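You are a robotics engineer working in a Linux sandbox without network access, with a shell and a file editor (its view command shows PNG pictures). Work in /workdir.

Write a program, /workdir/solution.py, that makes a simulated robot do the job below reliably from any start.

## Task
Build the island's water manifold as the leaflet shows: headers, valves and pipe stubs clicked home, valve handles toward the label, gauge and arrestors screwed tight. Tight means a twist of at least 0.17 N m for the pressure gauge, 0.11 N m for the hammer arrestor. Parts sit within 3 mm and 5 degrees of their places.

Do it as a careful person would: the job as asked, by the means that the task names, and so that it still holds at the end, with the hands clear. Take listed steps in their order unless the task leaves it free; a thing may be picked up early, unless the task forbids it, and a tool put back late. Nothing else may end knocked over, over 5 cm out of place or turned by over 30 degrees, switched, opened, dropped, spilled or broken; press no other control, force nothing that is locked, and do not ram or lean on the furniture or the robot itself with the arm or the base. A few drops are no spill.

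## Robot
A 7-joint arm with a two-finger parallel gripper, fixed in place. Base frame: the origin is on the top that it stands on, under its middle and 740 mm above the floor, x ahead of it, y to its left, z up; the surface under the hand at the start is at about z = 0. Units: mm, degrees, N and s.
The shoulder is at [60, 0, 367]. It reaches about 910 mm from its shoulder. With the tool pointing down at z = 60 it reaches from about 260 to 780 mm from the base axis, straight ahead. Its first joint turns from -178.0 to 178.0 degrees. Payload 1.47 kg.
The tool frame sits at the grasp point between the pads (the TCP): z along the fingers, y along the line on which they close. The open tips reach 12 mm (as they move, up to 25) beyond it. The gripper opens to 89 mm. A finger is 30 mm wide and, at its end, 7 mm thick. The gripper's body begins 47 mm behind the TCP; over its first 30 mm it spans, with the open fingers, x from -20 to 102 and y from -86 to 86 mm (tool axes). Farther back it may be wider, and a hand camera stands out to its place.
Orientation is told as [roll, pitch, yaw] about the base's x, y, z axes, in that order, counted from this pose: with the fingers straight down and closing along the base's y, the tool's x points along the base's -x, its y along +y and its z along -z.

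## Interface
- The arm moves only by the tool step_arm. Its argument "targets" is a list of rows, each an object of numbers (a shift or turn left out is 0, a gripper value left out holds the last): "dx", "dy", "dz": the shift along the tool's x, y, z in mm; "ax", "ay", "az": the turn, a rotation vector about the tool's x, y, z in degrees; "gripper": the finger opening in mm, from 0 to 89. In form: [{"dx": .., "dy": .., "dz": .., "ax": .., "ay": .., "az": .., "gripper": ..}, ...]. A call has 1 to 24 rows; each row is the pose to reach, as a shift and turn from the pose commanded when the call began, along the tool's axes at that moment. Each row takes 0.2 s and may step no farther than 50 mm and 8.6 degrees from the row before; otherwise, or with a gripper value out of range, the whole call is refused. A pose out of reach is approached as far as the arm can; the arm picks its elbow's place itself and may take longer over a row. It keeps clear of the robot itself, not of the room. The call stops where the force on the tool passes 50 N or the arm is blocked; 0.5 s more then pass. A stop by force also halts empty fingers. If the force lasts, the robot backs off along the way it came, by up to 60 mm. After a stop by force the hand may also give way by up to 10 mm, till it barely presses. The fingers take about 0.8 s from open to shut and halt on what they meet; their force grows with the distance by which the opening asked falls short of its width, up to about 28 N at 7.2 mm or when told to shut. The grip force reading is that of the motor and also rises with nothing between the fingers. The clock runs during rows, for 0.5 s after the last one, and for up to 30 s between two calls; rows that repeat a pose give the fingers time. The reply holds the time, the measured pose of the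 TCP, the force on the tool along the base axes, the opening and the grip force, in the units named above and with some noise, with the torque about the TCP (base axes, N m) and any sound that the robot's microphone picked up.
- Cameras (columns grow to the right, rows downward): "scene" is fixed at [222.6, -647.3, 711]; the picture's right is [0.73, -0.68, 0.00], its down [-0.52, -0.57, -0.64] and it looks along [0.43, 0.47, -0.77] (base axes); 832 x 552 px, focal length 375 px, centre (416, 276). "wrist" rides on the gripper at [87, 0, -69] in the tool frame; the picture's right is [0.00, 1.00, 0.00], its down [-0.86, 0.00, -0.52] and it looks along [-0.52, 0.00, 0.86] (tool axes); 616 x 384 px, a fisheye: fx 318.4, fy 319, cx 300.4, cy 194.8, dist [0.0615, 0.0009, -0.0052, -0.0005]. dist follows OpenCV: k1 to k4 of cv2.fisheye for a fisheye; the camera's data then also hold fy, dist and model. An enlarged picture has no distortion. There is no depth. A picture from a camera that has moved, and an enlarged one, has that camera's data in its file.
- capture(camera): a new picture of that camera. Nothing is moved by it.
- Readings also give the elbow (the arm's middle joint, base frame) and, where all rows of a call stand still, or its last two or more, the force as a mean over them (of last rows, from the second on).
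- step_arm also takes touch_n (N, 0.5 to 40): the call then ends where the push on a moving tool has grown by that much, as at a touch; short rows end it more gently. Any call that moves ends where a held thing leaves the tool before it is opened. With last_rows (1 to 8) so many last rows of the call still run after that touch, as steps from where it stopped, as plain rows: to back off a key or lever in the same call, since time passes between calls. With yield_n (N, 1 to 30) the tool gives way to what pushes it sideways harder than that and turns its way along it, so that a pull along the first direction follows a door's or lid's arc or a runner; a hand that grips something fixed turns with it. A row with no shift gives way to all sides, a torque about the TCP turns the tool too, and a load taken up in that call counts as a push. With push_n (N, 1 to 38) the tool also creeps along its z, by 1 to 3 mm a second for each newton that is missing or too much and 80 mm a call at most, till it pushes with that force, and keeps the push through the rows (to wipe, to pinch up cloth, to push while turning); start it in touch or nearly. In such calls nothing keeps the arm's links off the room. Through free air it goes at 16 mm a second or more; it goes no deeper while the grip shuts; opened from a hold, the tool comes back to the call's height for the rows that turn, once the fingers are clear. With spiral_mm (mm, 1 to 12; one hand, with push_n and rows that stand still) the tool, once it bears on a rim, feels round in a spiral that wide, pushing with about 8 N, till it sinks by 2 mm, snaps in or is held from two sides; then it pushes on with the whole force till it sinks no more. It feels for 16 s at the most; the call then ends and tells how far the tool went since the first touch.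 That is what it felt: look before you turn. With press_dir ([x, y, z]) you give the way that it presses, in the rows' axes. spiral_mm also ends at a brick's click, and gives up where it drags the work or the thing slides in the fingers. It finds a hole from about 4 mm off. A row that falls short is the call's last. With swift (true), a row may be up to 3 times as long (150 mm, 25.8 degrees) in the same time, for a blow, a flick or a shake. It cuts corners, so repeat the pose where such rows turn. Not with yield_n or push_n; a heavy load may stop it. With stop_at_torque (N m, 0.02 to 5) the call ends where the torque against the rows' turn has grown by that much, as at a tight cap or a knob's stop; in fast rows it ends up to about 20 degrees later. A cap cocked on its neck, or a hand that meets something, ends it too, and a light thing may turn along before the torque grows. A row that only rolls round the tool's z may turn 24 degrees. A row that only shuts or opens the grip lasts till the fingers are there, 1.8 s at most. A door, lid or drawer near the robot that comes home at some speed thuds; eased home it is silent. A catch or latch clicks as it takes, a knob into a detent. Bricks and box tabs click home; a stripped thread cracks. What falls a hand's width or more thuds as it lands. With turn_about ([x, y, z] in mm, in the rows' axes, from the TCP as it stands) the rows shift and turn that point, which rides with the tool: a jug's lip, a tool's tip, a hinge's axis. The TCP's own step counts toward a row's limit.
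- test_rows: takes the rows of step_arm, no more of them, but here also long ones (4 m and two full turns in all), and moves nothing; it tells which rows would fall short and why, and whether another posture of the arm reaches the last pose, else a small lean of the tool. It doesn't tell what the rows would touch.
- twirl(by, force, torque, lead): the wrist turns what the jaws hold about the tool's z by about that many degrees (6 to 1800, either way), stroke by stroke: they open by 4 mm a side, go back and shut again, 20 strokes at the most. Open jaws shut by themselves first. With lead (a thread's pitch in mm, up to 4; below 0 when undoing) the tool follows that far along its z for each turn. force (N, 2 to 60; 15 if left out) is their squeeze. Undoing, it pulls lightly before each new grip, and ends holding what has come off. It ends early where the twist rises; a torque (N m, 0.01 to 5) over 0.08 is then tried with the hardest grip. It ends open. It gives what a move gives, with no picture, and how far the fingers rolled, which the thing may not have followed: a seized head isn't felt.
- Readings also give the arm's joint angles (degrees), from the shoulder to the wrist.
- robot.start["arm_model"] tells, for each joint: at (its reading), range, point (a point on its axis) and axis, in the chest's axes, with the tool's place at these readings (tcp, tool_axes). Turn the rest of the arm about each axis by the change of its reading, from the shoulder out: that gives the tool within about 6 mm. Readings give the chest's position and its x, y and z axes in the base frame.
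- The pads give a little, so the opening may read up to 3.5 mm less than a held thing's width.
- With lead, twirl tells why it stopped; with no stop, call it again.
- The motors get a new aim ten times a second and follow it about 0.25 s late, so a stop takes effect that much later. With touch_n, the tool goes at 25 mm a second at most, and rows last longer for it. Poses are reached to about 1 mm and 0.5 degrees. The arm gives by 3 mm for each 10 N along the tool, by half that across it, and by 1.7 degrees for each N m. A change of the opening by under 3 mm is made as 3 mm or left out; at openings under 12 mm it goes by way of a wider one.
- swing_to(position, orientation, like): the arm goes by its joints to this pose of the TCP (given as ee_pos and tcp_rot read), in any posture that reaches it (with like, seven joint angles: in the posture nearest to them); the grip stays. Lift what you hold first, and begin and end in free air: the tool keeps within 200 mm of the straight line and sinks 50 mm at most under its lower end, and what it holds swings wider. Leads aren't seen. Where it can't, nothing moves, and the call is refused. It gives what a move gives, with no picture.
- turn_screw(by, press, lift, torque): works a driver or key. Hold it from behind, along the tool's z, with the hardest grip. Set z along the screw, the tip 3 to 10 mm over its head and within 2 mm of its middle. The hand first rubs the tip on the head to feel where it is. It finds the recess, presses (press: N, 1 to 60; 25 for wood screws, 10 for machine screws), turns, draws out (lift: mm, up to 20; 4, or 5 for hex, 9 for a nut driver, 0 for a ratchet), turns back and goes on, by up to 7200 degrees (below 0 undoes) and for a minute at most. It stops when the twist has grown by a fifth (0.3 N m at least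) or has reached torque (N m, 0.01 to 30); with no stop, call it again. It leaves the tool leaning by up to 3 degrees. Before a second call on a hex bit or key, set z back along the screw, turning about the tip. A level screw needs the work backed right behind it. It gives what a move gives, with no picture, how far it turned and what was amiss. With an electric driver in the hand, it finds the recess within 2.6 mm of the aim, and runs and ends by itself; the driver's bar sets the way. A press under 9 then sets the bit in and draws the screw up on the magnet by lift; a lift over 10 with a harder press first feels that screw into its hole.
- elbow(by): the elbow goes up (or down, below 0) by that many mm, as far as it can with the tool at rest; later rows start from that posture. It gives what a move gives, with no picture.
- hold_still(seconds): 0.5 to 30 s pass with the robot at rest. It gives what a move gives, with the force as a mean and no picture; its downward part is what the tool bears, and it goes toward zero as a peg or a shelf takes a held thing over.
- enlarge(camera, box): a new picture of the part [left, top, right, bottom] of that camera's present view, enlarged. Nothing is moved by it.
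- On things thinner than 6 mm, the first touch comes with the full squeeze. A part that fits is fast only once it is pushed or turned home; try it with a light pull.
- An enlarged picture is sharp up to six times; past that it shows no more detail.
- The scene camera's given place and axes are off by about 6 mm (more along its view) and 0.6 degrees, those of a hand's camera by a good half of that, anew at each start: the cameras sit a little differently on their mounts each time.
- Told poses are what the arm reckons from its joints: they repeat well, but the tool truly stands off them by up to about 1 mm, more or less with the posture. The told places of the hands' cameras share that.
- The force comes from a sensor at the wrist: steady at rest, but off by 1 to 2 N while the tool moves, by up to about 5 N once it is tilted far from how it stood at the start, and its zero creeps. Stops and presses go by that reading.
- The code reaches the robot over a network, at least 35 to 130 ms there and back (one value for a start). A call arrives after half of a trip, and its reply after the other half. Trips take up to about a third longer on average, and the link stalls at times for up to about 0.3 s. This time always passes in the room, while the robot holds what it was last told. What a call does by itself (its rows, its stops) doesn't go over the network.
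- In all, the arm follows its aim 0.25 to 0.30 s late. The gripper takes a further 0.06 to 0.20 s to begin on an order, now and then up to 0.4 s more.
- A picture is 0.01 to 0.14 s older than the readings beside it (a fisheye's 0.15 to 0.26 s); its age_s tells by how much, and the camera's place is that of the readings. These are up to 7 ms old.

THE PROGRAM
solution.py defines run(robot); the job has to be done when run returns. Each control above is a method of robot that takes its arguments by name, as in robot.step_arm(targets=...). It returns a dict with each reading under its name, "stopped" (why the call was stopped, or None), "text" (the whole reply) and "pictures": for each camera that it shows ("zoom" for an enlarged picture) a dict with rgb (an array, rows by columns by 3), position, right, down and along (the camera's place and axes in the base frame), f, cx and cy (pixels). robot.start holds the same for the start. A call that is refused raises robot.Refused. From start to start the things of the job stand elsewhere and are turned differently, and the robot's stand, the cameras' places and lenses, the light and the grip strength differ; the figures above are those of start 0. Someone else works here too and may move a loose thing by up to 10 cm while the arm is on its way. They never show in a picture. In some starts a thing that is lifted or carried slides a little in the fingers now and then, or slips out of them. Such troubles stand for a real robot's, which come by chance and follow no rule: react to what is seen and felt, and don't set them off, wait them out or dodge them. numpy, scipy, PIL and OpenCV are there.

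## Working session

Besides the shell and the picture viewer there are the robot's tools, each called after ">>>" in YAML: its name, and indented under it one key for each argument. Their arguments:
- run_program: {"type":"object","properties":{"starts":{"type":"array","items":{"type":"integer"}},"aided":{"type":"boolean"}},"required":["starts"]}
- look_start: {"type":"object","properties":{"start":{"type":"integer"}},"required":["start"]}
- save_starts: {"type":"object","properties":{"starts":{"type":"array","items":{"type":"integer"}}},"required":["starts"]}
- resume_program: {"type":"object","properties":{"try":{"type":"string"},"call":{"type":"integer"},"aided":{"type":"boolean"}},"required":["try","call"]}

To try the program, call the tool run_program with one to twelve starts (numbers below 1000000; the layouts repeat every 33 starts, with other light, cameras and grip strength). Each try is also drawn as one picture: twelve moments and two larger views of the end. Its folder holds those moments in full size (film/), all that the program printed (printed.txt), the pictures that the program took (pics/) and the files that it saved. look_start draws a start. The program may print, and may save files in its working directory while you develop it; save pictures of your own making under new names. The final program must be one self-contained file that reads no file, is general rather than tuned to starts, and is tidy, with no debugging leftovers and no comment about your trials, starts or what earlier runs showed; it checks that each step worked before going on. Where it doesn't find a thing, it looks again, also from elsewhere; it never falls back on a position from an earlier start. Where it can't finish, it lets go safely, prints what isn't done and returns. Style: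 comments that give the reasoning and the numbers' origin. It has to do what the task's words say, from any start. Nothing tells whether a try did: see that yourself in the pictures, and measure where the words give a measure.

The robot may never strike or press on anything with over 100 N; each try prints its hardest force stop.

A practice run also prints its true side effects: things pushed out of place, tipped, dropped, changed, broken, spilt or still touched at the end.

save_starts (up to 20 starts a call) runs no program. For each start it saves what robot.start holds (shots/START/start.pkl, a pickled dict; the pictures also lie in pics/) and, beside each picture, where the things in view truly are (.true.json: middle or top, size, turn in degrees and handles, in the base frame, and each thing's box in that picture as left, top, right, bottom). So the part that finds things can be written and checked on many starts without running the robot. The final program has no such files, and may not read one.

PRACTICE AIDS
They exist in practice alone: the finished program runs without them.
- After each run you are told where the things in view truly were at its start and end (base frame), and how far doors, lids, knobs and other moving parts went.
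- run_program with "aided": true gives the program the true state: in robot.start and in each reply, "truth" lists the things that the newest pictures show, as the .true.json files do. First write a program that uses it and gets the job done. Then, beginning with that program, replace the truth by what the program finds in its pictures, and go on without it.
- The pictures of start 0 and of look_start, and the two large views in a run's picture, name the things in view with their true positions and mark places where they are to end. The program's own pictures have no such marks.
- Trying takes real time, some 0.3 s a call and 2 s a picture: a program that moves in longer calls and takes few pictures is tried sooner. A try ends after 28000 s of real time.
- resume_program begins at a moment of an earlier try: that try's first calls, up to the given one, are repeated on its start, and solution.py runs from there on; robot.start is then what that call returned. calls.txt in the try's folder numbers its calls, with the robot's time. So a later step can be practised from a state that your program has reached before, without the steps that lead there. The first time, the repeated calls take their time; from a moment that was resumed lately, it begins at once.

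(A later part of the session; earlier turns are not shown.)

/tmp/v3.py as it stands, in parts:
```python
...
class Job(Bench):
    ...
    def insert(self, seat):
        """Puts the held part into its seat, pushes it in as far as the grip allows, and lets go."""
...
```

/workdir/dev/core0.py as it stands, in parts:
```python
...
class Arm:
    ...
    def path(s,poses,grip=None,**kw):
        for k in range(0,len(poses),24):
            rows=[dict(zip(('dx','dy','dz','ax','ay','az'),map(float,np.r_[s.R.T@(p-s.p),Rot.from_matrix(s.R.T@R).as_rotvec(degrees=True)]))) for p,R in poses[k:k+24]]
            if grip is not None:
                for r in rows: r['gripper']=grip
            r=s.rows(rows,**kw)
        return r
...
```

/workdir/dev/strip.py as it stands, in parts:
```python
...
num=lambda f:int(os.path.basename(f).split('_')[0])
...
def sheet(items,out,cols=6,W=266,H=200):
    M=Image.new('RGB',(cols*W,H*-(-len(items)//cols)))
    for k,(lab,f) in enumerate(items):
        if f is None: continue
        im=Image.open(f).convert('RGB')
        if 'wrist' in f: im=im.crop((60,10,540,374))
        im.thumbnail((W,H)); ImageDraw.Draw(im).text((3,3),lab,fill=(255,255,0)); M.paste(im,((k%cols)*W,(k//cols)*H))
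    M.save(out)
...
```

```bash
cd /workdir && cut -c1-200 runs/061_start144477/log.txt | head -120
```

```text
width 88.90 False [ 278.2 -102.9  156. ]
lost sight of blue header [ 278.2 -102.9  156. ]
blue header candidate [ 149.9 -214.9   19.8] [-1.  -0.1  0. ] 0.42 0.38
blue header candidate [ 155.  -234.3   21. ] [ 0. -0.  1.] 0.43 0.38
blue header candidate [ 152.6 -234.8   19.8] [-1.  -0.1  0. ] 0.41 0.44
blue header candidate [ 157.9 -212.1   37.8] [1.  0.1 0. ] 0.49 0.56
blue header candidate [ 161.3 -232.1   39. ] [-0. -0.  1.] 0.54 0.47
blue header candidate [ 158.1 -212.1   37.9] [-1.  -0.1 -0. ] 0.52 0.52
blue header candidate [ 152.6 -234.9   19.8] [1.  0.1 0. ] 0.49 0.25
blue header candidate [ 149.9 -215.    19.8] [1.  0.1 0. ] 0.54 0.41
blue header candidate [ 165.8 -210.4   37.8] [-1.  -0.2  0. ] 0.20 0.55
blue header candidate [ 169.4 -229.9   59. ] [ 0. -0. -1.] 0.60 0.65
blue header candidate [ 177.3 -291.6   59. ] [-0. -0. -1.] 0.47 0.16
blue header candidate [ 158.2 -149.5   59. ] [-0.  0. -1.] 0.36 0.27
found blue header 1 of 1 [ 169. -230.   59.]
plan blue header [ 168.9 -228.5   59. ] None t 279.00
  layover (np.float64(9.4), array([  13.4, -338.6,   19.8]))
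lost sight of blue header [ 168.9 -228.5   59. ]
SETBACK blue header the blue header is no longer where it was t 320.10
blue header candidate [ 188.7 -356.6   39. ] [-0. -0.  1.] 0.43 0.38
blue header candidate [ 182.4 -312.7   39. ] [ 0. -0.  1.] 0.43 0.37
blue header candidate [ 192.2 -377.8   39. ] [ 0. -0.  1.] 0.43 0.30
blue header candidate [ 165.8 -200.2   39.1] [ 0. -0.  1.] 0.51 0.24
blue header candidate [145.5 -60.3  21. ] [-0.  0.  1.] 0.26 0.18
blue header candidate [ 186.4 -343.9   37.8] [1.  0.1 0. ] 0.32 0.31
blue header candidate [ 184.9 -327.5   37.8] [-1.  -0.1 -0. ] 0.27 0.21
blue header candidate [ 194.6 -383.7   19.8] [-1.  -0.2 -0. ] 0.17 0.29
blue header candidate [ 167.7 -215.4   37.8] [1.  0.1 0. ] 0.36 0.23
blue header candidate [ 166.8 -209.7   59. ] [ 0. -0. -1.] 0.71 0.41
blue header candidate [ 169.6 -228.2   59. ] [ 0.  0. -1.] 0.64 0.33
blue header candidate [ 178.5 -288.4   59. ] [ 0. -0. -1.] 0.58 0.26
blue header candidate [ 189.5 -361.3   59. ] [ 0. -0. -1.] 0.44 0.39
blue header candidate [ 184.6 -328.6   59. ] [ 0. -0. -1.] 0.46 0.28
blue header candidate [ 159.6 -161.2   59. ] [-0. -0. -1.] 0.49 0.21
blue header candidate [ 166.7 -209.8   59. ] [ 0. -0. -1.] 0.72 0.41
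blue header candidate [ 178.5 -288.8   59. ] [-0. -0. -1.] 0.58 0.29
blue header candidate [ 163.4 -186.4   59. ] [-0. -0. -1.] 0.49 0.19
found blue header 1 of 1 [ 167. -210.   59.]
plan blue header [ 166.7 -209.3   59. ] None t 336.00
  layover (np.float64(8.9), array([  13.4, -338.6,   19.8]))
lost sight of blue header [ 166.7 -209.3   59. ]
SETBACK blue header the blue header is no longer where it was t 378.90
blue header candidate [ 166.9 -218.8   39. ] [0. 0. 1.] 0.46 0.24
blue header candidate [ 166.5 -218.    37.8] [ 1.   0.1 -0. ] 0.37 0.20
blue header candidate [ 174.6 -271.7   39. ] [ 0. -0.  1.] 0.39 0.21
blue header candidate [ 164.6 -202.4   39. ] [ 0. -0.  1.] 0.52 0.21
blue header candidate [ 157.8 -155.7   39.1] [-0.  0.  1.] 0.43 0.10
blue header candidate [ 169.1 -236.7   37.8] [1.  0.1 0. ] 0.39 0.20
blue header candidate [ 187.9 -368.2   39. ] [ 0. -0.  1.] 0.21 0.21
blue header candidate [ 164.2 -202.6   37.8] [1.  0.1 0. ] 0.39 0.26
blue header candidate [ 186.2 -357.9   37.8] [ 1.   0.1 -0. ] 0.16 0.14
blue header candidate [ 165.8 -210.7   59. ] [ 0. -0. -1.] 0.71 0.27
blue header candidate [ 168.5 -229.1   59. ] [ 0.  0. -1.] 0.63 0.19
blue header candidate [ 177.3 -288.9   59. ] [ 0. -0. -1.] 0.43 0.18
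blue header candidate [ 155.7 -142.    59. ] [-0.  0. -1.] 0.40 0.07
blue header candidate [ 156.8 -149.7   59. ] [-0.  0. -1.] 0.47 0.19
blue header candidate [ 165.7 -210.6   59. ] [ 0. -0. -1.] 0.72 0.27
blue header candidate [ 182.9 -326.2   59. ] [ 0. -0. -1.] 0.30 0.19
blue header candidate [ 151.7 -114.9   59. ] [-0.  0. -1.] 0.42 0.07
blue header candidate [ 189.  -367.1   59. ] [ 0. -0. -1.] 0.24 0.19
found blue header 0 of 1
blue header candidate [ 133.3 -204.5   19.8] [-1.  -0.1 -0. ] 0.13 0.26
blue header candidate [ 157.8 -218.    37.8] [-1.  -0.2 -0. ] 0.09 0.52
blue header candidate [ 165.7 -235.3   37.9] [-1.  -0.2 -0. ] 0.12 0.28
blue header candidate [ 159.5 -262.6   37.8] [-1.  -0.1 -0. ] 0.10 0.26
blue header candidate [ 119.6 -107.1   19.8] [ 1.   0.1 -0. ] 0.13 0.31
blue header candidate [ 145.7 -294.7   19.8] [-1.  -0.1 -0. ] 0.10 0.21
blue header candidate [ 166.8 -218.2   39. ] [0. 0. 1.] 0.26 0.22
blue header candidate [ 145.7 -223.1   21. ] [0. 0. 1.] 0.08 0.22
blue header candidate [ 139.3 -240.5   19.8] [-1.  -0.1 -0. ] 0.07 0.24
blue header candidate [ 166.2 -210.4   58.8] [ 0. -0. -1.] 0.66 0.47
blue header candidate [ 168.9 -229.3   58.7] [ 0. -0. -1.] 0.56 0.43
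blue header candidate [ 178.3 -295.3   58.9] [ 0. -0. -1.] 0.36 0.29
blue header candidate [ 157.8 -149.7   58.8] [-0.  0. -1.] 0.39 0.33
blue header candidate [ 166.2 -210.4   58.8] [ 0. -0. -1.] 0.66 0.47
blue header candidate [ 168.9 -229.4   58.7] [ 0. -0. -1.] 0.57 0.43
blue header candidate [ 175.6 -276.4   58.9] [ 0. -0. -1.] 0.39 0.21
blue header candidate [ 152.5 -109.8   58.9] [-0.  0. -1.] 0.34 0.24
blue header candidate [ 159.  -158.6   58.8] [-0.  0. -1.] 0.38 0.22
found blue header 1 of 1 [ 166. -210.   59.]
plan blue header [ 165.2 -210.3   59. ] None t 403.80
  layover (np.float64(8.7), array([  13.4, -338.6,   19.8]))
lost sight of blue header [ 165.2 -210.3   59. ]
SETBACK blue header the blue header is no longer where it was t 448.60
blue header candidate [ 167.8 -216.5   39.1] [0. 0. 1.] 0.48 0.24
blue header candidate [ 178.  -283.5   39.1] [ 0. -0.  1.] 0.53 0.21
blue header candidate [ 177.8 -282.1   39. ] [ 0. -0.  1.] 0.52 0.15
blue header candidate [ 187.6 -353.9   39. ] [-0. -0.  1.] 0.48 0.36
blue header candidate [ 167.4 -216.1   37.8] [ 1.   0.1 -0. ] 0.38 0.25
blue header candidate [ 190.7 -377.5   39. ] [-0. -0.  1.] 0.44 0.28
blue header candidate [ 184.8 -335.5   37.8] [1.  0.1 0. ] 0.31 0.34
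blue header candidate [145.6 -61.3  21. ] [-0.  0.  1.] 0.24 0.17
blue header candidate [ 190.9 -364.3   37.8] [-1.  -0.2 -0. ] 0.24 0.24
blue header candidate [ 166.3 -209.7   58.9] [ 0. -0. -1.] 0.74 0.17
blue header candidate [ 178.1 -287.7   59. ] [ 0. -0. -1.] 0.63 0.25
blue header candidate [ 166.3 -209.5   58.9] [ 0. -0. -1.] 0.73 0.15
blue header candidate [ 188.2 -355.    59. ] [ 0. -0. -1.] 0.52 0.36
blue header candidate [ 157.1 -148.9   59. ] [-0.  0. -1.] 0.50 0.16
blue header candidate [ 166.2 -209.5   59. ] [ 0. -0. -1.] 0.74 0.16
blue header candidate [ 189.7 -364.8   59. ] [ 0. -0. -1.] 0.50 0.36
blue header candidate [ 155.4 -138.3   59. ] [-0.  0. -1.] 0.43 0.13
blue header candidate [ 178.1 -287.6   59. ] [ 0. -0. -1.] 0.62 0.25
found blue header 0 of 1
blue header candidate [ 158.1 -260.    37.8] [-1.  -0.1 -0. ] 0.10 0.28
blue header candidate [ 132.  -202.3   19.8] [-1.  -0.1 -0. ] 0.12 0.27
blue header candidate [ 134.4 -219.4   19.8] [1.  0.1 0. ] 0.18 0.29
blue header candidate [ 140.7 -263.4   19.9] [-1.  -0.1 -0. ] 0.11 0.26
blue header candidate [ 144.2 -289.6   19.8] [-1.  -0.1 -0. ] 0.11 0.22
blue header candidate [ 158.5 -232.5   37.8] [1.  0.2 0. ] 0.11 0.30
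blue header candidate [ 117.3 -100.5   19.8] [1.  0.1 0. ] 0.13 0.28
blue header candidate [ 137.4 -239.    19.8] [-1.  -0.1 -0. ] 0.11 0.25
blue header candidate [ 167.2 -211.3   39.1] [0. 0. 1.] 0.26 0.23
blue header candidate [ 166.2 -209.5   59. ] [ 0. -0. -1.] 0.66 0.37
blue header candidate [ 169.2 -228.9   59.1] [ 0. -0. -1.] 0.58 0.38
blue header candidate [ 178.6 -292.2   59.1] [ 0. -0. -1.] 0.43 0.36
blue header candidate [ 166.2 -209.4   59.1] [ 0. -0. -1.] 0.66 0.37
blue header candidate [ 178.6 -291.6   59.1] [ 0. -0. -1.] 0.42 0.34
blue header candidate [ 157.3 -148.3   59. ] [ 0. -0. -1.] 0.42 0.37
blue header candidate [ 166.3 -209.4   59.1] [ 0. -0. -1.] 0.66 0.37
blue header candidate [ 188.3 -357.2   59.1] [ 0.  0. -1.] 0.36 0.26
```

View /workdir/runs/061_start144477/film.png

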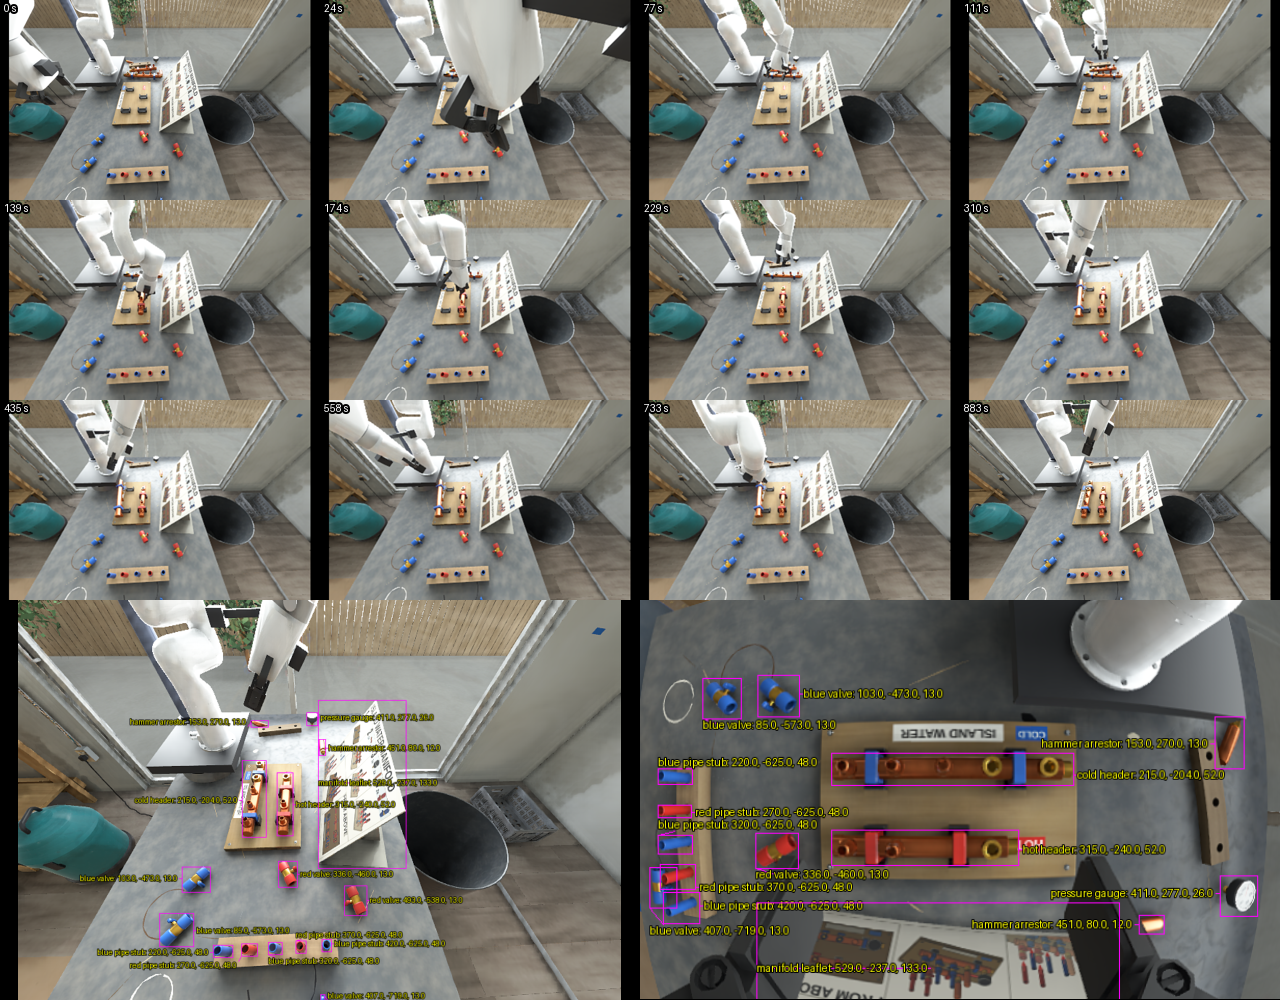

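```bash
cd /workdir && grep -v candidate runs/061_start144477/log.txt | cut -c1-220 | sed -n 14,80p; echo; grep -n "blue header" runs/061_start144477/fits.txt | cut -c1-200 | head -50; ls runs/061_start144477/pics | wc -l
```

```text
found blue header 1 of 1 [ 166. -210.   59.]
plan blue header [ 165.2 -210.3   59. ] None t 403.80
  layover (np.float64(8.7), array([  13.4, -338.6,   19.8]))
lost sight of blue header [ 165.2 -210.3   59. ]
SETBACK blue header the blue header is no longer where it was t 448.60
found blue header 0 of 1
found blue header 0 of 1
found blue header 0 of 1
found blue header 0 of 1
found blue header 0 of 1
found blue header 0 of 1
found blue header 0 of 1
found blue header 1 of 1 [ 166. -209.   59.]
plan blue header [ 166.1 -209.5   59. ] None t 527.00
  layover (np.float64(8.8), array([  13.4, -338.6,   19.8]))
  pick blue header [ 166.  -209.4   59. ] alone d=[-0.3 -0.8  0. ] r=[-0.  -0.  -0.6] both d=[-0.1  0.1  0. ] r=[-0.2 -0.1 -0. ]
SETBACK blue header the blue header is stuck under the robot's plate t 569.70
plan blue header [ 165.  -210.8   59. ] None t 579.30
  layover (np.float64(9.1), array([  13.4, -338.6,   19.8]))
lost sight of blue header [ 165.  -210.8   59. ]
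SETBACK blue header the blue header is no longer where it was t 623.60
found blue header 0 of 1
found blue header 0 of 1
found blue header 0 of 1
found blue header 0 of 1
found blue header 0 of 1
found blue header 0 of 1
found blue header 0 of 1
found blue header 1 of 1 [ 166. -210.   59.]
plan blue header [ 165.5 -210.    59. ] None t 700.10
  layover (np.float64(8.7), array([  13.4, -338.6,   19.8]))
lost sight of blue header [ 165.5 -210.    59. ]
SETBACK blue header the blue header is no longer where it was t 735.90
found blue header 0 of 1
found blue header 0 of 1
found blue header 1 of 1 [  82. -219.   21.]
plan blue header [  83.3 -219.2   21. ] 2.81 t 780.10
  pick blue header [  83.6 -219.7   20.9] alone d=[ 0.3 -0.8 -0. ] r=[-0.1  0.   0.1] both d=[ 0.2 -0.4 -0. ] r=[-0. -0.  0.]
  gripped 28.50 of 28.40 aim [ 0.1  0.1 -0. ] F [0.3 0.6 0.4] tilt 0.01 open 34
  sight board 0.71 d=[0.9 0.4 0. ] r=[0. 0. 0.]
  hold blue header still 233.86 0.67 d=[-0.5 -0.3 -1.3] r=[-2.4 -1.6 -0.2]
  hold blue header slid 258.20 0.72 d=[-0.3 -1.1 -1.8] r=[-3.1 -2.2 -0.2]
  insert blue header of 21 [0. 0.] F [-0.  -0.2  0.2] [-0.7 -0.3 13. ] d=[-0.7 -0.3 13. ] r=[-0.2 -0.1 -0.2] tilt 2.88
  pushed d=[ 0.4 -0.2  1.7] r=[-0.2 -0.3 -0.2] [-0.4  0.4 24.9] 0
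   ! 865.10 step_arm {'touch_n': 4} {'stopped': 'stopped in row 19: the force on the tool changed by as much as was asked; the commanded po'}
  touch d=[ 0.4 -0.5  2.1] r=[ 0.   0.1 -0.1] [ 0.3  0.1 -0. ] tilt 0.00 w 0.00
   ! 867.20 step_arm  {'stopped': 'stopped in row 3: the force on the tool passed its limit at 50 N (the readings are from af', 'heard': 'snap'}
  pressed d=[-0.7  1.1  0.8] r=[ 0.1  0.2 -0.1] [ 0.6 -0.4  1.3] 1
  measure blue header 1 0.76 d=[ 0.9 -0.3  1. ] r=[-0.   0.2  0. ]
  measure blue header 2 0.82 d=[0.4 0.2 0.3] r=[ 0.1  0.4 -0. ]
DONE blue header t 879.60 cpu 342.82
END t 882.90 cpu 342.98 MB 305

7:  confirm blue header [ 169.4 -229.9   59. ] 0.60 0.99 d=[-0.6  1.4 -0. ] r=[0.2 0.1 0.3]
8:  confirm blue header [ 168.9 -228.5   59. ] 0.42 0.80 d=[ 1.7 -0.7  0. ] r=[-0.  -0.   1.1]
18:  confirm blue header [ 166.7 -209.8   59. ] 0.72 0.99 d=[0.  0.5 0. ] r=[ 0.1  0.  -0. ]
19:  confirm blue header [ 166.7 -209.3   59. ] 0.46 0.68 d=[-0.4 -0.6  0. ] r=[-0.  -0.  -0.8]
25:  confirm blue header [ 166.2 -210.4   58.8] 0.74 0.99 d=[-1.   0.1  0.2] r=[ 0.6 -0.   0.3]
26:  confirm blue header [ 165.2 -210.3   59. ] 0.43 0.88 d=[1.2 0.2 0. ] r=[-0.1 -0.  -0.5]
63:  confirm blue header [ 166.3 -209.4   59. ] 0.78 0.99 d=[-0.2 -0.1 -0. ] r=[0.7 0.4 0.2]
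64:  confirm blue header [ 166.1 -209.5   59. ] 0.50 0.68 d=[-0.3 -0.8  0. ] r=[-0.  -0.  -0.6]
65:  confirm blue header [ 165.8 -210.3   59. ] 0.63 0.99 d=[0.3 0.9 0. ] r=[-0.2 -0.   0.6]
67:  confirm blue header [ 166.  -209.4   59. ] 0.75 0.99 d=[-1.  -1.4  0. ] r=[-0.  -0.   0.1]
68:  confirm blue header [ 165.  -210.8   59. ] 0.49 0.69 d=[ 1.  -3.1  0. ] r=[-0.  -0.  -0.6]
103:  confirm blue header [ 165.8 -209.7   59.1] 0.80 0.98 d=[-0.2 -0.3 -0.1] r=[0.5 0.4 0.1]
104:  confirm blue header [ 165.5 -210.    59. ] 0.45 0.88 d=[-0.5 -0.8  0. ] r=[-0.1 -0.  -0.3]
114:  confirm blue header [  82.1 -219.5   21. ] 0.90 0.83 d=[ 1.2  0.2 -0. ] r=[-0.2 -0.4 -0. ]
115:  confirm blue header [  83.3 -219.2   21. ] 0.81 0.98 d=[ 0.3 -0.8 -0. ] r=[-0.1  0.   0.1]
116:  confirm blue header [  83.6 -220.    21. ] 0.84 0.96 d=[-0.   0.3 -0. ] r=[ 0.1 -0.  -0. ]
88
```

```bash
cd /workdir && sed -n 140,168p src/70_bench.py; cat dev/strip.py; ls runs/061_start144477/pics/*.png | xargs -n1 basename | sort -n | tr '\n' ' '; grep -n "enlarge\|capture" runs/061_start144477/calls.txt | tr '\n' ';' | cut -c1-1500
```

```text
    def add_missing(self, views, least=LIKELY):
        for kind in KINDS:
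            if self.missing(kind):
                found = locate(views, kind, self.things, self.missing(kind), least, self.phantoms)
                note("found", kind, len(found), "of", self.missing(kind), *[t.place.round() for t in found])  #DBG
                self.things += found

    def level(self, thing):
        """The height of what lies under a loose thing: the board or the bench."""
        return BOARD_TOP if over_board(self.board, thing.place) else 0

    def confirm(self, views, thing):
        """Refines a loose thing's pose. False if it should show in the views but doesn't, None if hidden."""
        others = neighbours(self.others(thing), thing.kind, thing.pose)
        shares = [in_view(view, thing, others) for view in views]
        ranked = sorted(zip(shares, views),
                        key=lambda entry: np.linalg.norm(entry[1].eye - thing.place) / (entry[0] + 0.01))
        useful = [view for share, view in ranked if share > 0.35][:3]
        if not useful:
            return None
        T, met = refit(useful, thing, others, self.level(thing))
        note("  confirm", thing.kind, thing.place, met, max(shares), off(thing.pose, T), to="fits.txt")  #DBG
        record("confirm", self.arm, useful, thing.kind, thing.pose, others, T, met)  #DBG
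        # The gauge's dark case hardly shows on a dark bench. Where a thing is gone, 0.2 shows at most.
        if met >= (0.35 if thing.kind is GAUGE else CONFIRMED):
            thing.pose = T
            return True
        return False if max(shares) > 0.6 else None

import sys,glob,os
from PIL import Image, ImageDraw
num=lambda f:int(os.path.basename(f).split('_')[0])
def pics(d):
    calls=[l.split() for l in open(d+'/calls.txt')]
    fs=sorted((f for f in glob.glob(d+'/pics/*.png') if num(f)),key=num)
    ts=[float(c[1]) for c in calls if c[3] in('capture','enlarge')]
    return list(zip(ts,fs))
def sheet(items,out,cols=6,W=266,H=200):
    M=Image.new('RGB',(cols*W,H*-(-len(items)//cols)))
    for k,(lab,f) in enumerate(items):
        if f is None: continue
        im=Image.open(f).convert('RGB')
        if 'wrist' in f: im=im.crop((60,10,540,374))
        im.thumbnail((W,H)); ImageDraw.Draw(im).text((3,3),lab,fill=(255,255,0)); M.paste(im,((k%cols)*W,(k//cols)*H))
    M.save(out)
if __name__=='__main__':
    d,a,b=sys.argv[1],float(sys.argv[2]),float(sys.argv[3])
    sheet([(f'{t:.0f}',f) for t,f in pics(d) if a<=t<=b][:42],'/tmp/s.png')
182_zoom.png 184_wrist.png 185_scene.png 189_wrist.png 192_wrist.png 201_zoom.png 208_wrist.png 211_wrist.png 221_zoom.png 228_wrist.png 231_wrist.png 234_wrist.png 245_zoom.png 251_wrist.png 255_wrist.png 260_wrist.png 263_wrist.png 267_wrist.png 271_wrist.png 274_wrist.png 280_wrist.png 290_zoom.png 296_wrist.png 307_zoom.png 313_wrist.png 316_wrist.png 322_wrist.png 325_wrist.png 328_wrist.png 332_wrist.png 335_wrist.png 341_wrist.png 347_zoom.png 353_wrist.png 356_wrist.png 361_wrist.png 368_wrist.png 375_zoom.png 389_zoom.png 391_zoom.png 392_zoom.png 427_zoom.png 431_zoom.png 434_wrist.png 5:5 7.4 s capture;6:6 9.7 s enlarge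;7:7 9.7 s enlarge;8:8 9.8 s enlarge;11:11 12.7 s capture;14:14 16.2 s capture;17:17 19.9 s capture;21:21 23.9 s capture;24:24 27.4 s capture;30:30 65.8 s enlarge;35:35 72.0 s enlarge;41:41 79.8 s enlarge;44:44 82.9 s enlarge;47:47 99.9 s capture;56:56 114.0 s enlarge;70:70 135.5 s enlarge;72:72 136.7 s enlarge;73:73 136.8 s enlarge;119:119 201.9 s enlarge;125:125 209.8 s enlarge;128:128 217.6 s capture;136:136 232.9 s enlarge;154:154 265.0 s enlarge;156:156 266.1 s capture;157:157 266.1 s capture;161:161 271.1 s capture;164:164 279.0 s capture;172:172 320.1 s enlarge;178:178 329.4 s capture;181:181 336.0 s capture;190:190 378.9 s enlarge;196:196 388.1 s capture;199:199 394.6 s capture;202:202 403.9 s capture;212:212 448.7 s enlarge;218:218 457.7 s capture;221:221 464.6 s capture;226:226 477.4 s capture;229:229 487.8 s capture;232:232 496.0 s capture;236:236 503.4 s capture;239:239 507.8 s capture;244:244 527.0 s capture;253:253 569.7 s enlarge;259:259 579.3 s capture;269:269 623.6 s enlarge;275:275 632.8 s capture;278:278 639.6 s capture;283:283 652.5 s capture;286:286 661.7 s capture;289:289 669.9 s capture;293:293 677.2 s capture;296:296 681.5 s capture;301:301 700.2 s capture;306:306 735.9 s enlarge;312:312 744.9 s capture;315:315 751.8 s capture;320:320 764.1 s capture;326:326 780.1 s capture;333:333 794.0 s enlarge;346:346 817.7 s enlarge;348:348 818.9 s enlarge;349:349 819.0 s enlarge;383:383 875.0 s enlarge;387:387 879.7 s enlarge;39
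```

```bash
cd /workdir && python3 - <<'E'
import sys,glob,os
sys.path.insert(0,'dev')
from strip import sheet,num
d='runs/061_start144477'
calls=[l.split() for l in open(d+'/calls.txt')]
fs=sorted((f for f in glob.glob(d+'/pics/*.png') if num(f)),key=num)
ts=[float(c[1]) for c in calls if c[3] in('capture','enlarge') and int(c[0])>=154]
print(len(fs),len(ts))
items=list(zip(ts,fs))
sel=[(f'{t:.0f}',f) for t,f in items if 'zoom' in f and 300<t<800 or 699<t<790 or 278<t<280]
sheet(sel,'/tmp/s.png',cols=4,W=400,H=300)
E
awk '$1>=700 && $1<=782' runs/061_start144477/trace.txt | cut -c1-200
```

```text
44 44
700.10 hold_still   [ 138.5 -236.9  293.1] e [ 0.1  0.2 -0.3] F [-0.3  0.5 -0.1] M [-3. -3. -3.] w 88.90 q [ -87  -24   -4  147   20   81 -142] 
731.60 step_arm 1  [ 138.5 -236.9  293. ] e [ 0.1  0.2 -0.4] F [-0.2  0.5 -0.2] M [-6. -4. -4.] w 49.80 q [ -87  -24   -4  147   20   81 -143] 
733.30 swing_to   [ 175.9 -206.3  199.2] e [ 0.4  0.2 -0.2] F [-0.2  1.  -0.2] M [-10.   0.   3.] w 49.80 q [ -54   -1   -3  142   -4   75 -122] 
734.80 swing_to   [ 234.2 -180.5  115.4] e [ 0.   0.5 -0.1] F [-0.3  0.4  0.4] M [-3. -6.  4.] w 49.80 q [ -23   22   -1  138  -27   70 -102] 
735.90 hold_still   [ 234.1 -180.7  115.5] e [-0.1  0.3  0. ] F [-0.3  0.6  0.3] M [-4. -5.  6.] w 49.80 q [ -23   22   -1  138  -27   69 -102] 
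739.50 step_arm 12 {'touch_n': 15} [ 289.1 -172.1  159.2] e [0.6 0.1 0.5] F [-0.4  0.6  0.1] M [-6. -5.  7.] w 49.80 q [ -20   21    1  128  -22   80 -104] 
741.10 swing_to   [ 197.5 -213.4  217.5] e [ 0.1  0.  -0.2] F [-0.6  0.7  0. ] M [-9. -6.  0.] w 49.80 q [ -41   -2  -14  139   -3   78 -122] 
742.40 swing_to   [ 138.3 -237.3  276.1] e [0.2 0.1 0.1] F [-0.5  0.7 -0.2] M [-8. -6. -6.] w 49.80 q [ -72  -24  -18  149   16   76 -139] 
743.80 step_arm 1  [ 138.4 -237.3  275.9] e [ 0.3  0.1 -0.1] F [-0.4  0.7 -0.3] M [-5. -6. -5.] w 88.90 q [ -72  -24  -18  149   16   76 -139] 
744.90 hold_still   [ 138.4 -237.3  275.9] e [ 0.3  0.1 -0.1] F [-0.4  0.6 -0.3] M [-6. -6. -6.] w 88.90 q [ -72  -24  -18  149   16   76 -139] 
750.70 swing_to   [ 245.1 -165.1  177.6] e [ 0.1  0.2 -0.1] F [-0.5  0.5 -0.1] M [-7. -5.  2.] w 88.90 q [ -50  -11   14  154   -5   57 -112] 
751.80 hold_still   [ 245.  -165.2  177.6] e [-0.   0.1 -0.1] F [-0.4  0.5 -0.2] M [-9. -1.  2.] w 88.90 q [ -50  -11   14  155   -5   57 -112] 
760.00 swing_to   [ 284.8 -210.2  241.2] e [ 0.6 -0.2  0.1] F [-0.5  0.5  0. ] M [-7. -8.  0.] w 88.90 q [-51 -18  11 148  -2  58 -76] 
761.50 swing_to   [ 309.8 -247.7  318.8] e [ 0.5 -0.5  0.1] F [-0.3  0.4 -0.1] M [-6. -3.  1.] w 88.90 q [-49 -24   5 142   0  60 -39] 
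763.00 swing_to   [ 318.4 -273.9  407.2] e [ 0.1 -0.3  0.3] F [-0.5  0.5 -0.1] M [-7. -5.  0.] w 88.90 q [-50 -31   2 136   2  61  -3] 
764.00 hold_still   [ 318.4 -273.7  406.9] e [ 0.1 -0.1 -0. ] F [-0.4  0.4 -0.1] M [-7. -2.  0.] w 88.90 q [-50 -31   2 136   2  61  -3] 
774.30 swing_to   [ 240.  -300.3  357.1] e [-0.2  0.2  0.2] F [-0.4  0.6 -0.2] M [-10.  -4.  -1.] w 88.90 q [-63 -27   1 138   6  66 -42] 
775.80 swing_to   [ 164.9 -300.1  313.8] e [ 0.   0.7 -0.6] F [-0.3  0.5 -0.1] M [-7. -3. -2.] w 88.90 q [-72 -24  -4 141   7  69 -79] 
777.30 swing_to   [ 101.3 -280.2  280.5] e [-0.1  0.1  0. ] F [-0.1  0.5 -0.3] M [-5. -2. -1.] w 88.90 q [ -84  -20   -6  143   10   73 -117] 
779.00 swing_to   [  55.  -247.   255.1] e [ 0.3 -0.1 -0.2] F [ 0.   0.4 -0.1] M [-4.  2. -1.] w 88.90 q [ -97  -16   -8  146   14   78 -155] 
780.10 hold_still   [  55.2 -247.2  255.2] e [ 0.5 -0.3 -0.1] F [-0.2  0.5 -0.2] M [-2. -3. -2.] w 88.90 q [ -97  -16   -8  146   14   78 -155] 
```

View /tmp/s.png

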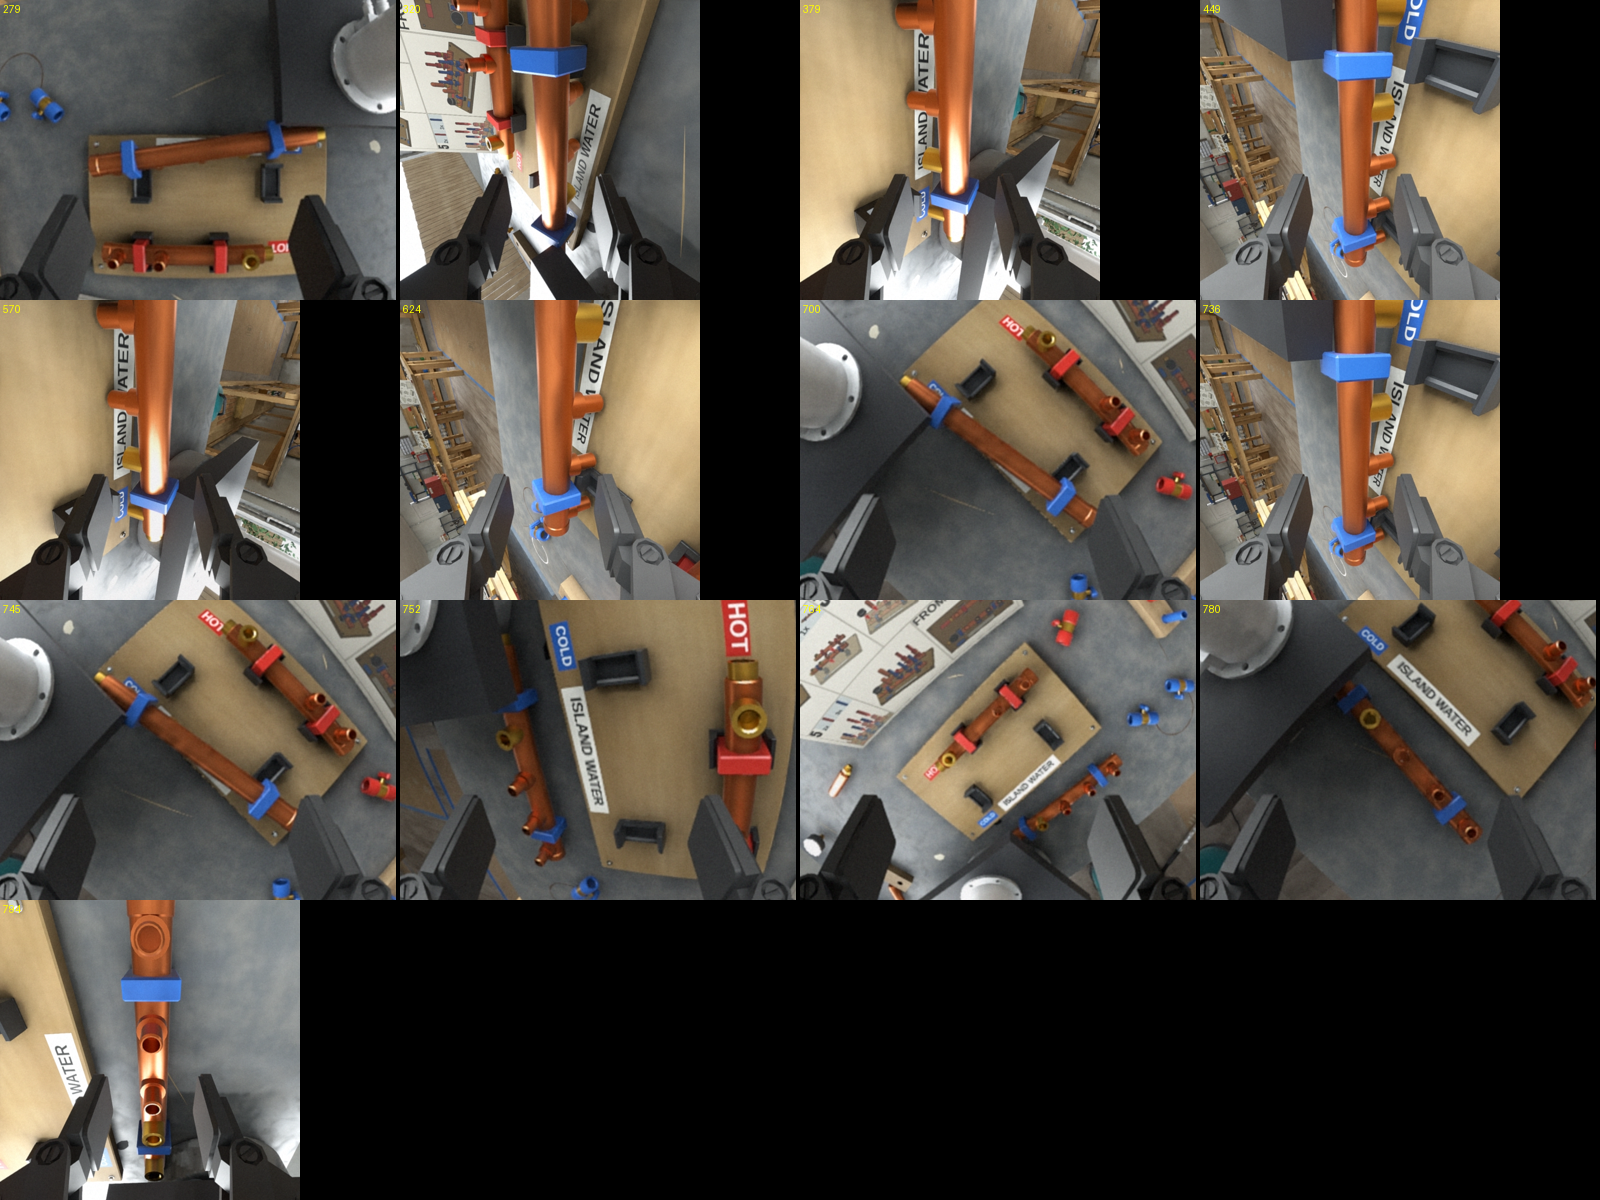

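```bash
cd /workdir && cat dev/lib.py && grep -n "def refit" -A32 src/35_search.py src/30_vision.py | cut -d- -f3- | head -120
```

```text
import sys,glob,json,pickle,os
sys.path.insert(0,'/workdir/dev')
import numpy as np
from PIL import Image
from mont import montage
np.set_printoptions(precision=2,suppress=True,linewidth=170)
for _f in sorted(glob.glob('/workdir/src/*.py')):
    exec(compile(open(_f).read(),_f,'exec'))
def load(path):
    path=path[:-4] if path.endswith('.png') else path
    d=json.load(open(path+'.json')); d['rgb']=np.array(Image.open(path+'.png').convert('RGB'))
    if 'dist' in d: d['dist']=np.array(d['dist'])
    return d
def fixpose(f): return pose(f[:3],Rotation.from_rotvec(f[3:6],degrees=True).as_matrix())
def draw(view,things,im=None,scale=1,reach=1.5,colour=None):
    if im is None: im=cv2.resize(np.uint8(np.clip(view.rgb,0,255)),None,fx=scale,fy=scale,interpolation=cv2.INTER_CUBIC)
    for solids,T in things:
        o=Outline(view,solids,T).search(reach)
        if not len(o.points): continue
        good=(o.strength>.5)&(abs(o.misfit(T))<np.maximum(.8,1.3/o.scale))
        for p,g in zip((o.expected+.5)*scale-.5,good): cv2.circle(im,(int(p[0]*8),int(p[1]*8)),8 if view.bend is None else 4,colour or ((0,255,0) if g else (255,0,255)),-1,cv2.LINE_AA,3)
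    return im
def ortho(s,O,U,V,ur,vr,sc,grid=10):
    u=np.arange(ur[0],ur[1],1/sc);v=np.arange(vr[1],vr[0],-1/sc)
    P=np.array(O)+u[None,:,None]*np.array(U)+v[:,None,None]*np.array(V)
    m=s.pixels(P).astype(np.float32); im=np.uint8(np.clip(cv2.remap(s.rgb,m[...,0],m[...,1],cv2.INTER_CUBIC),0,255))
    if grid:
        o=im.copy()
        for g in np.arange(np.ceil(ur[0]/grid)*grid,ur[1],grid): x=int(round((g-ur[0])*sc)); cv2.line(o,(x,0),(x,len(v)),(0,255,0),1)
        for g in np.arange(np.ceil(vr[0]/grid)*grid,vr[1],grid): y=int(round((vr[1]-g)*sc)); cv2.line(o,(0,y),(len(u),y),(0,255,0),1)
        im=cv2.addWeighted(im,.7,o,.3,0); k=max(1,int(np.ceil(35/(grid*sc))))*grid
        for g in np.arange(np.ceil(ur[0]/k)*k,ur[1],k): cv2.putText(im,f'{g:.0f}',(int((g-ur[0])*sc)+1,len(v)-3),0,.4,(255,255,0))
        for g in np.arange(np.ceil(vr[0]/k)*k,vr[1],k): cv2.putText(im,f'{g:.0f}',(1,int((vr[1]-g)*sc)-1),0,.4,(255,255,0))
    return im
def shapefit(views,build,par,place,pp,doubts=None,reaches=(4,3,2,1.5,1.5),mountfree=False,log=True):
    """fit shape parameters (dict) and pose parameters (array; place(pp)->T, may set view poses)"""
    from scipy.optimize import least_squares
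    keys=list(par); x0=np.r_[[par[k] for k in keys],pp]; x=x0.copy(); n=len(keys)
    for r in reaches:
        S=build(dict(zip(keys,x[:n]))); T=place(x[n:])
        os_=[Outline(v,S,T).search(r) for v in views]
        C=np.vstack([s.corners for s in S]); D=[]
        for i in range(n):
            y=x[:n].copy(); y[i]+=.01; D.append((np.vstack([s.corners for s in build(dict(zip(keys,y)))])-C)/.01)
        D=np.array(D); own=np.concatenate([[i]*len(s.corners) for i,s in enumerate(S)]); col=np.array([S[i].colour for i in own])
        M=[]
        for o in os_:
            m=np.zeros((n,len(o.points),3))
            for j,p in enumerate(o.points):
                best=(9,)
                for i,s in enumerate(S):
                    if s.colour!=o.palette[j] or abs((s.planes[:,:3]@p+s.planes[:,3]).max())>.05: continue
                    idx=np.where(own==i)[0]; d=C[idx]-p; L=np.linalg.norm(d,axis=1)+1e-9; c=(d/L[:,None])@(d/L[:,None]).T
                    a,b=np.unravel_index(c.argmin(),c.shape)
                    if c[a,b]<best[0]: best=(c[a,b],idx[a],idx[b],L[b]/(L[a]+L[b]))
                if len(best)>1: m[:,j]=D[:,best[1]]*best[3]+D[:,best[2]]*(1-best[3])
            M.append(m)
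        base=[o.points.copy() for o in os_]; xb=x.copy()
        def res(y):
            T=place(y[n:]); out=[]
            for o,b,m in zip(os_,base,M):
                o.points=b+np.tensordot(y[:n]-xb[:n],m,1); out.append(o.misfit(T)*np.sqrt(o.weights*o.strength*np.minimum(1,o.scale/2)))
            return np.concatenate(out+[(y-x0)*.03])
        s=least_squares(res,x,loss='cauchy',f_scale=r/6); x=s.x
    print({k:round(float(v),2) for k,v in zip(keys,x[:n])},x[n:],'support',round(support(os_,place(x[n:])),2),'med',np.median(abs(s.fun[s.fun!=0])).round(3))
    return build(dict(zip(keys,x[:n]))),place(x[n:]),x[n:]
def truth(s):
    out={}
    for c in ('scene','wrist'):
        d=json.load(open(f'/workdir/shots/{s%33}/pics/000_{c}.true.json'))
        for t in d['things']: out[(t['name'],tuple(t['centre']))]=t
    return list(out.values())
def survey_pics(run): return [load(f) for f in sorted(glob.glob(f'/workdir/runs/{run}/pics/*_wrist.png'))[1:7]]
MOUNT=pose([87,0,-69],np.c_[[0,1,0],[-.856,0,-.517],[-.517,0,.856]])
def mkview(p,mount=np.eye(4),grey=np.ones(3),w=88,tool=None):
    if tool is None:
        told=pose(p['position'],Rotation.from_matrix(np.c_[p['right'],p['down'],p['along']]).as_matrix()); tool=told@inverse(MOUNT)
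    return View(p,tool,mount,grey,[(finger_shapes(w),tool),(STAND,np.eye(4))])
COL={'blue':(60,110,255),'red':(230,40,40),'copper':(200,110,60),'brass':(220,190,60),'wood':(190,160,110),'white':(240,240,240),'black':(20,20,20),'plain':(150,150,150)}
def topdown(things,extra=(),x=(-150,850),y=(-900,800),sc=0.45,title=''):
    im=np.full((int((x[1]-x[0])*sc),int((y[1]-y[0])*sc),3),100,np.uint8)
    S=[(s.colour,carry(T,s.corners)) for solids,T in [t.body for t in things]+[(STAND[:3],np.eye(4))]+list(extra) for s in solids]
    for c,P in sorted(S,key=lambda e:e[1][:,2].max()):
        h=cv2.convexHull(np.int32(np.c_[(y[1]-P[:,1]),(x[1]-P[:,0])]*sc*16)); cv2.fillConvexPoly(im,h,COL[c],cv2.LINE_AA,4)
    cv2.putText(im,title,(5,15),0,.5,(255,255,0)); return im
def rested(t):
    if t.kind is not BOARD:
        R=max(t.kind.rests,key=lambda R:R[2,:3]@t.pose[2,:3]); a=np.argmin(abs(R[2,:3])); t.pose=pose([*t.place[:2],0])@turn(Z,azimuth(t.pose[:3,a])-azimuth(R[:3,a]))@R
    return t
def layout(r): return [rested(Thing(KINDS[i],T)) for i,T in pickle.load(open(f'/tmp/k{r}.pkl','rb'))]
def records(run):
    out=[]; f=open(f'/workdir/runs/{run}/fits.pkl','rb')
    while True:
        try: out.append(pickle.load(f))
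        except EOFError: return out
@functools.cache
def _index(run): return [(p[:-5],json.load(open(p))) for p in sorted(glob.glob(f'/workdir/runs/{run}/pics/*.json')) if 'true' not in p]
def views_of(run,r):
    V=[]
    for pos,along,f,chk,carrier,(cam,tool,w,q) in r['views']:
        C=[e[0] for e in _index(run) if np.linalg.norm(np.array(e[1]['position'])-pos)<.15 and abs(e[1]['f']-f)<.2 and np.abs(np.array(e[1]['along'])-along).max()<2e-4]
        for p in C:
            d=load(p)
            if int(d['rgb'][::16,::16].sum())==chk: break
        if cam=='wrist': H=[(finger_shapes(w)+HAND_BODY[:1],tool),(STAND,np.eye(4))]
        else:
            _,fa,wr=forward(q)[:,0]; H=[(finger_shapes(w)+HAND_BODY,tool),(FOREARM_SHAPE,fa),(WRIST_SHAPE,wr),(STAND,np.eye(4))]
        V.append(View(d,carrier,*r['cams'][cam],H)); V[-1].name=os.path.basename(p)
        if cam=='scene' and r['tag']=='hold' and r.get('drift') is not None: V[-1].pose=shifted(V[-1].pose,r['drift'])
    return V
TN={'header':'header','valve':'valve','stub':'stub','arrestor':'arrestor','gauge':'gauge'}
def true_of(r):
    k=KINDS[r['kind']]; C=[t for t in r['truth'] or [] if k.name in t['name']]
    return min(C,key=lambda t:np.linalg.norm(t['centre']-r['T'][:3,3])) if C else None
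def box_middle(k,T): return carry(T,(k.corners.min(0)+k.corners.max(0))/2)
def others_of(r): return [(KINDS[i].solids,T) for i,T in r['others']]
def overlay(view,solids,T,others=(),reach=1.5):
    im=np.uint8(np.clip(view.rgb,0,255)).copy(); o=Outline(view,solids,T,others).search(reach)
    if len(o.points):
        good=(o.strength>.5)&(abs(o.misfit(T))<np.maximum(.8,1.3/o.scale))
        for p,g in zip(o.expected,good): cv2.circle(im,(int(p[0]*8),int(p[1]*8)),12 if view.bend is None else 5,(0,255,0) if g else (255,0,255),-1,cv2.LINE_AA,3)
    return im
def states(run): return sorted((float(os.path.basename(f)[6:-4]),f) for f in glob.glob(f'/workdir/runs/{run}/state_*.pkl'))
def state(run,t):
    d=pickle.load(open([f for a,f in states(run) if a<=t][-1],'rb')); things=[]
    for i,T,b,c in d['things']: things.append(Thing(KINDS[i],T,b)); things[-1].clicked=c
    return things
src/35_search.py:294:def refit(views, thing, others, level):
    """A loose thing's pose and support: resting on this level, unless it clearly leans on something."""
    kind, start = thing.kind, thing.pose
    if kind.name == "valve":
        start = seek_handle(views, kind, start, resting_freedoms(kind, start, 0.5), others)
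    T = at_rest(kind, start, level)
    flat, flat_met = fit(views, kind.solids, T, resting_freedoms(kind, T, 0.5), 7, others)
    if flat_met > 0.62 and abs(T[2, 3] - thing.place[2]) < 3:
        return flat, flat_met
    tipped, met = fit(views, kind.solids, start, resting_freedoms(kind, start, 4), 7, others)
    above_bench = carry(tipped, kind.corners)[:, 2].min() > level - 2
    return (tipped, met) if above_bench and met > flat_met + 0.15 else (flat, flat_met)


src/35_search.py:308:def refit_built(views, kind, T, others):
    """The pose and support of a part that should be at T, in its seat."""
    middle = T[:3, 3]
    freedoms = [(X, None, 2), (Y, None, 2), (Z, None, 2), (X, middle, 1), (Y, middle, 1), (Z, middle, 0.3)]
    if kind.name == "header":
        # One that has missed its clips lies on their lips, somewhat along them.
        starts = [T @ pose(shift) for shift in ((0, 0, 0), (-7, 0, 6), (7, 0, 6))]
        fits = [fit(views, kind.solids, start, freedoms, 6, others) for start in starts]
        return max(fits, key=lambda entry: entry[1])
    if kind.name == "stub":
        # It has some 3 degrees of play about its foot.
        freedoms = [(axis, None, 1) for axis in (X, Y, Z)] + [(axis, middle - Z * 40, 3) for axis in (X, Y)]
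    if kind.name != "valve":
        return fit(views, kind.solids, T, freedoms, 6, others)
    T = seek_handle(views, kind, T, freedoms, others)
    others = others + [(kind.solids[:3], T)]
    freedoms = [(T[:3, 2], T[:3, 3], 5), (X, None, 1), (Y, None, 1), (Z, None, 1)]
    T = fit(views, kind.solids[3:], T, freedoms, 2.5, others, True)[0]
    # The handle's bar is the proof, as a stub may hide the body. In full view it has some 40 points.
    return T, support([Outline(view, kind.solids[4:], T, others).search(1.5) for view in views], T, 35)


src/35_search.py:330:def refit_held(views, kind, T, width, others):
    """The pose of a part in the fingers that should be at T, or None if it can't be made out.

    Between the pads it can slide, tip about the closing line, and roll about its own axis. The
    first view is the wrist's, which looks along the plane of these moves and hardly sees depth.
    """
    across, closing, along = views[0].carrier[:3, :3].T
    pads = carry(views[0].carrier, Z * (fingertip(width) - 8))
    lengthwise = 0 if kind.name == "header" else 2

    def attempt(start, slack):
        freedoms = [(across, None, slack), (along, None, slack), (closing, None, 0.5),
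                    (closing, pads, 1.5 * slack), (across, pads, 0.3), (along, pads, 0.3)]
        rolling = [] if kind.round else [(start[:3, lengthwise], start[:3, 3], slack)]
        fitted, share = fit(views, kind.solids, start, freedoms + rolling, 2.5 * slack, others, True)
        return rim_length(views, kind.solids, fitted, others, True), share, fitted

    (length, share, fitted), least = attempt(T, 1), 0.33
    note("  hold", kind, "still", length, share, off(T, fitted))  #DBG
    if share < 0.72:
        ahead, aside = T[:3, lengthwise], np.cross(closing, T[:3, lengthwise])
        starts = [turn(closing, tip, pads) @ shifted(T, ahead * slide)
                  for tip, slide in itertools.product((0, -12, 12, -26, 26), (0, -8, 8))]
        starts += [shifted(T, np.array([ahead, aside]).T @ heading(bearing)[:2] * slide)
                   for slide, step in ((7, 60), (14, 45)) for bearing in range(90, 450, step)]
        slid = max((attempt(start, 3) for start in starts), key=lambda entry: entry[0])
        note("  hold", kind, "slid", *slid[:2], off(T, slid[2]))  #DBG
        # The freer fit always gains a little by chance; a true slide gains half as much again.
        if slid[0] > 1.2 * length + 15:
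            length, share, fitted = attempt(slid[2], 2)
            least = 0.6  # among so many tries, a wrong one may reach a half
    if share < least:
        return None
```

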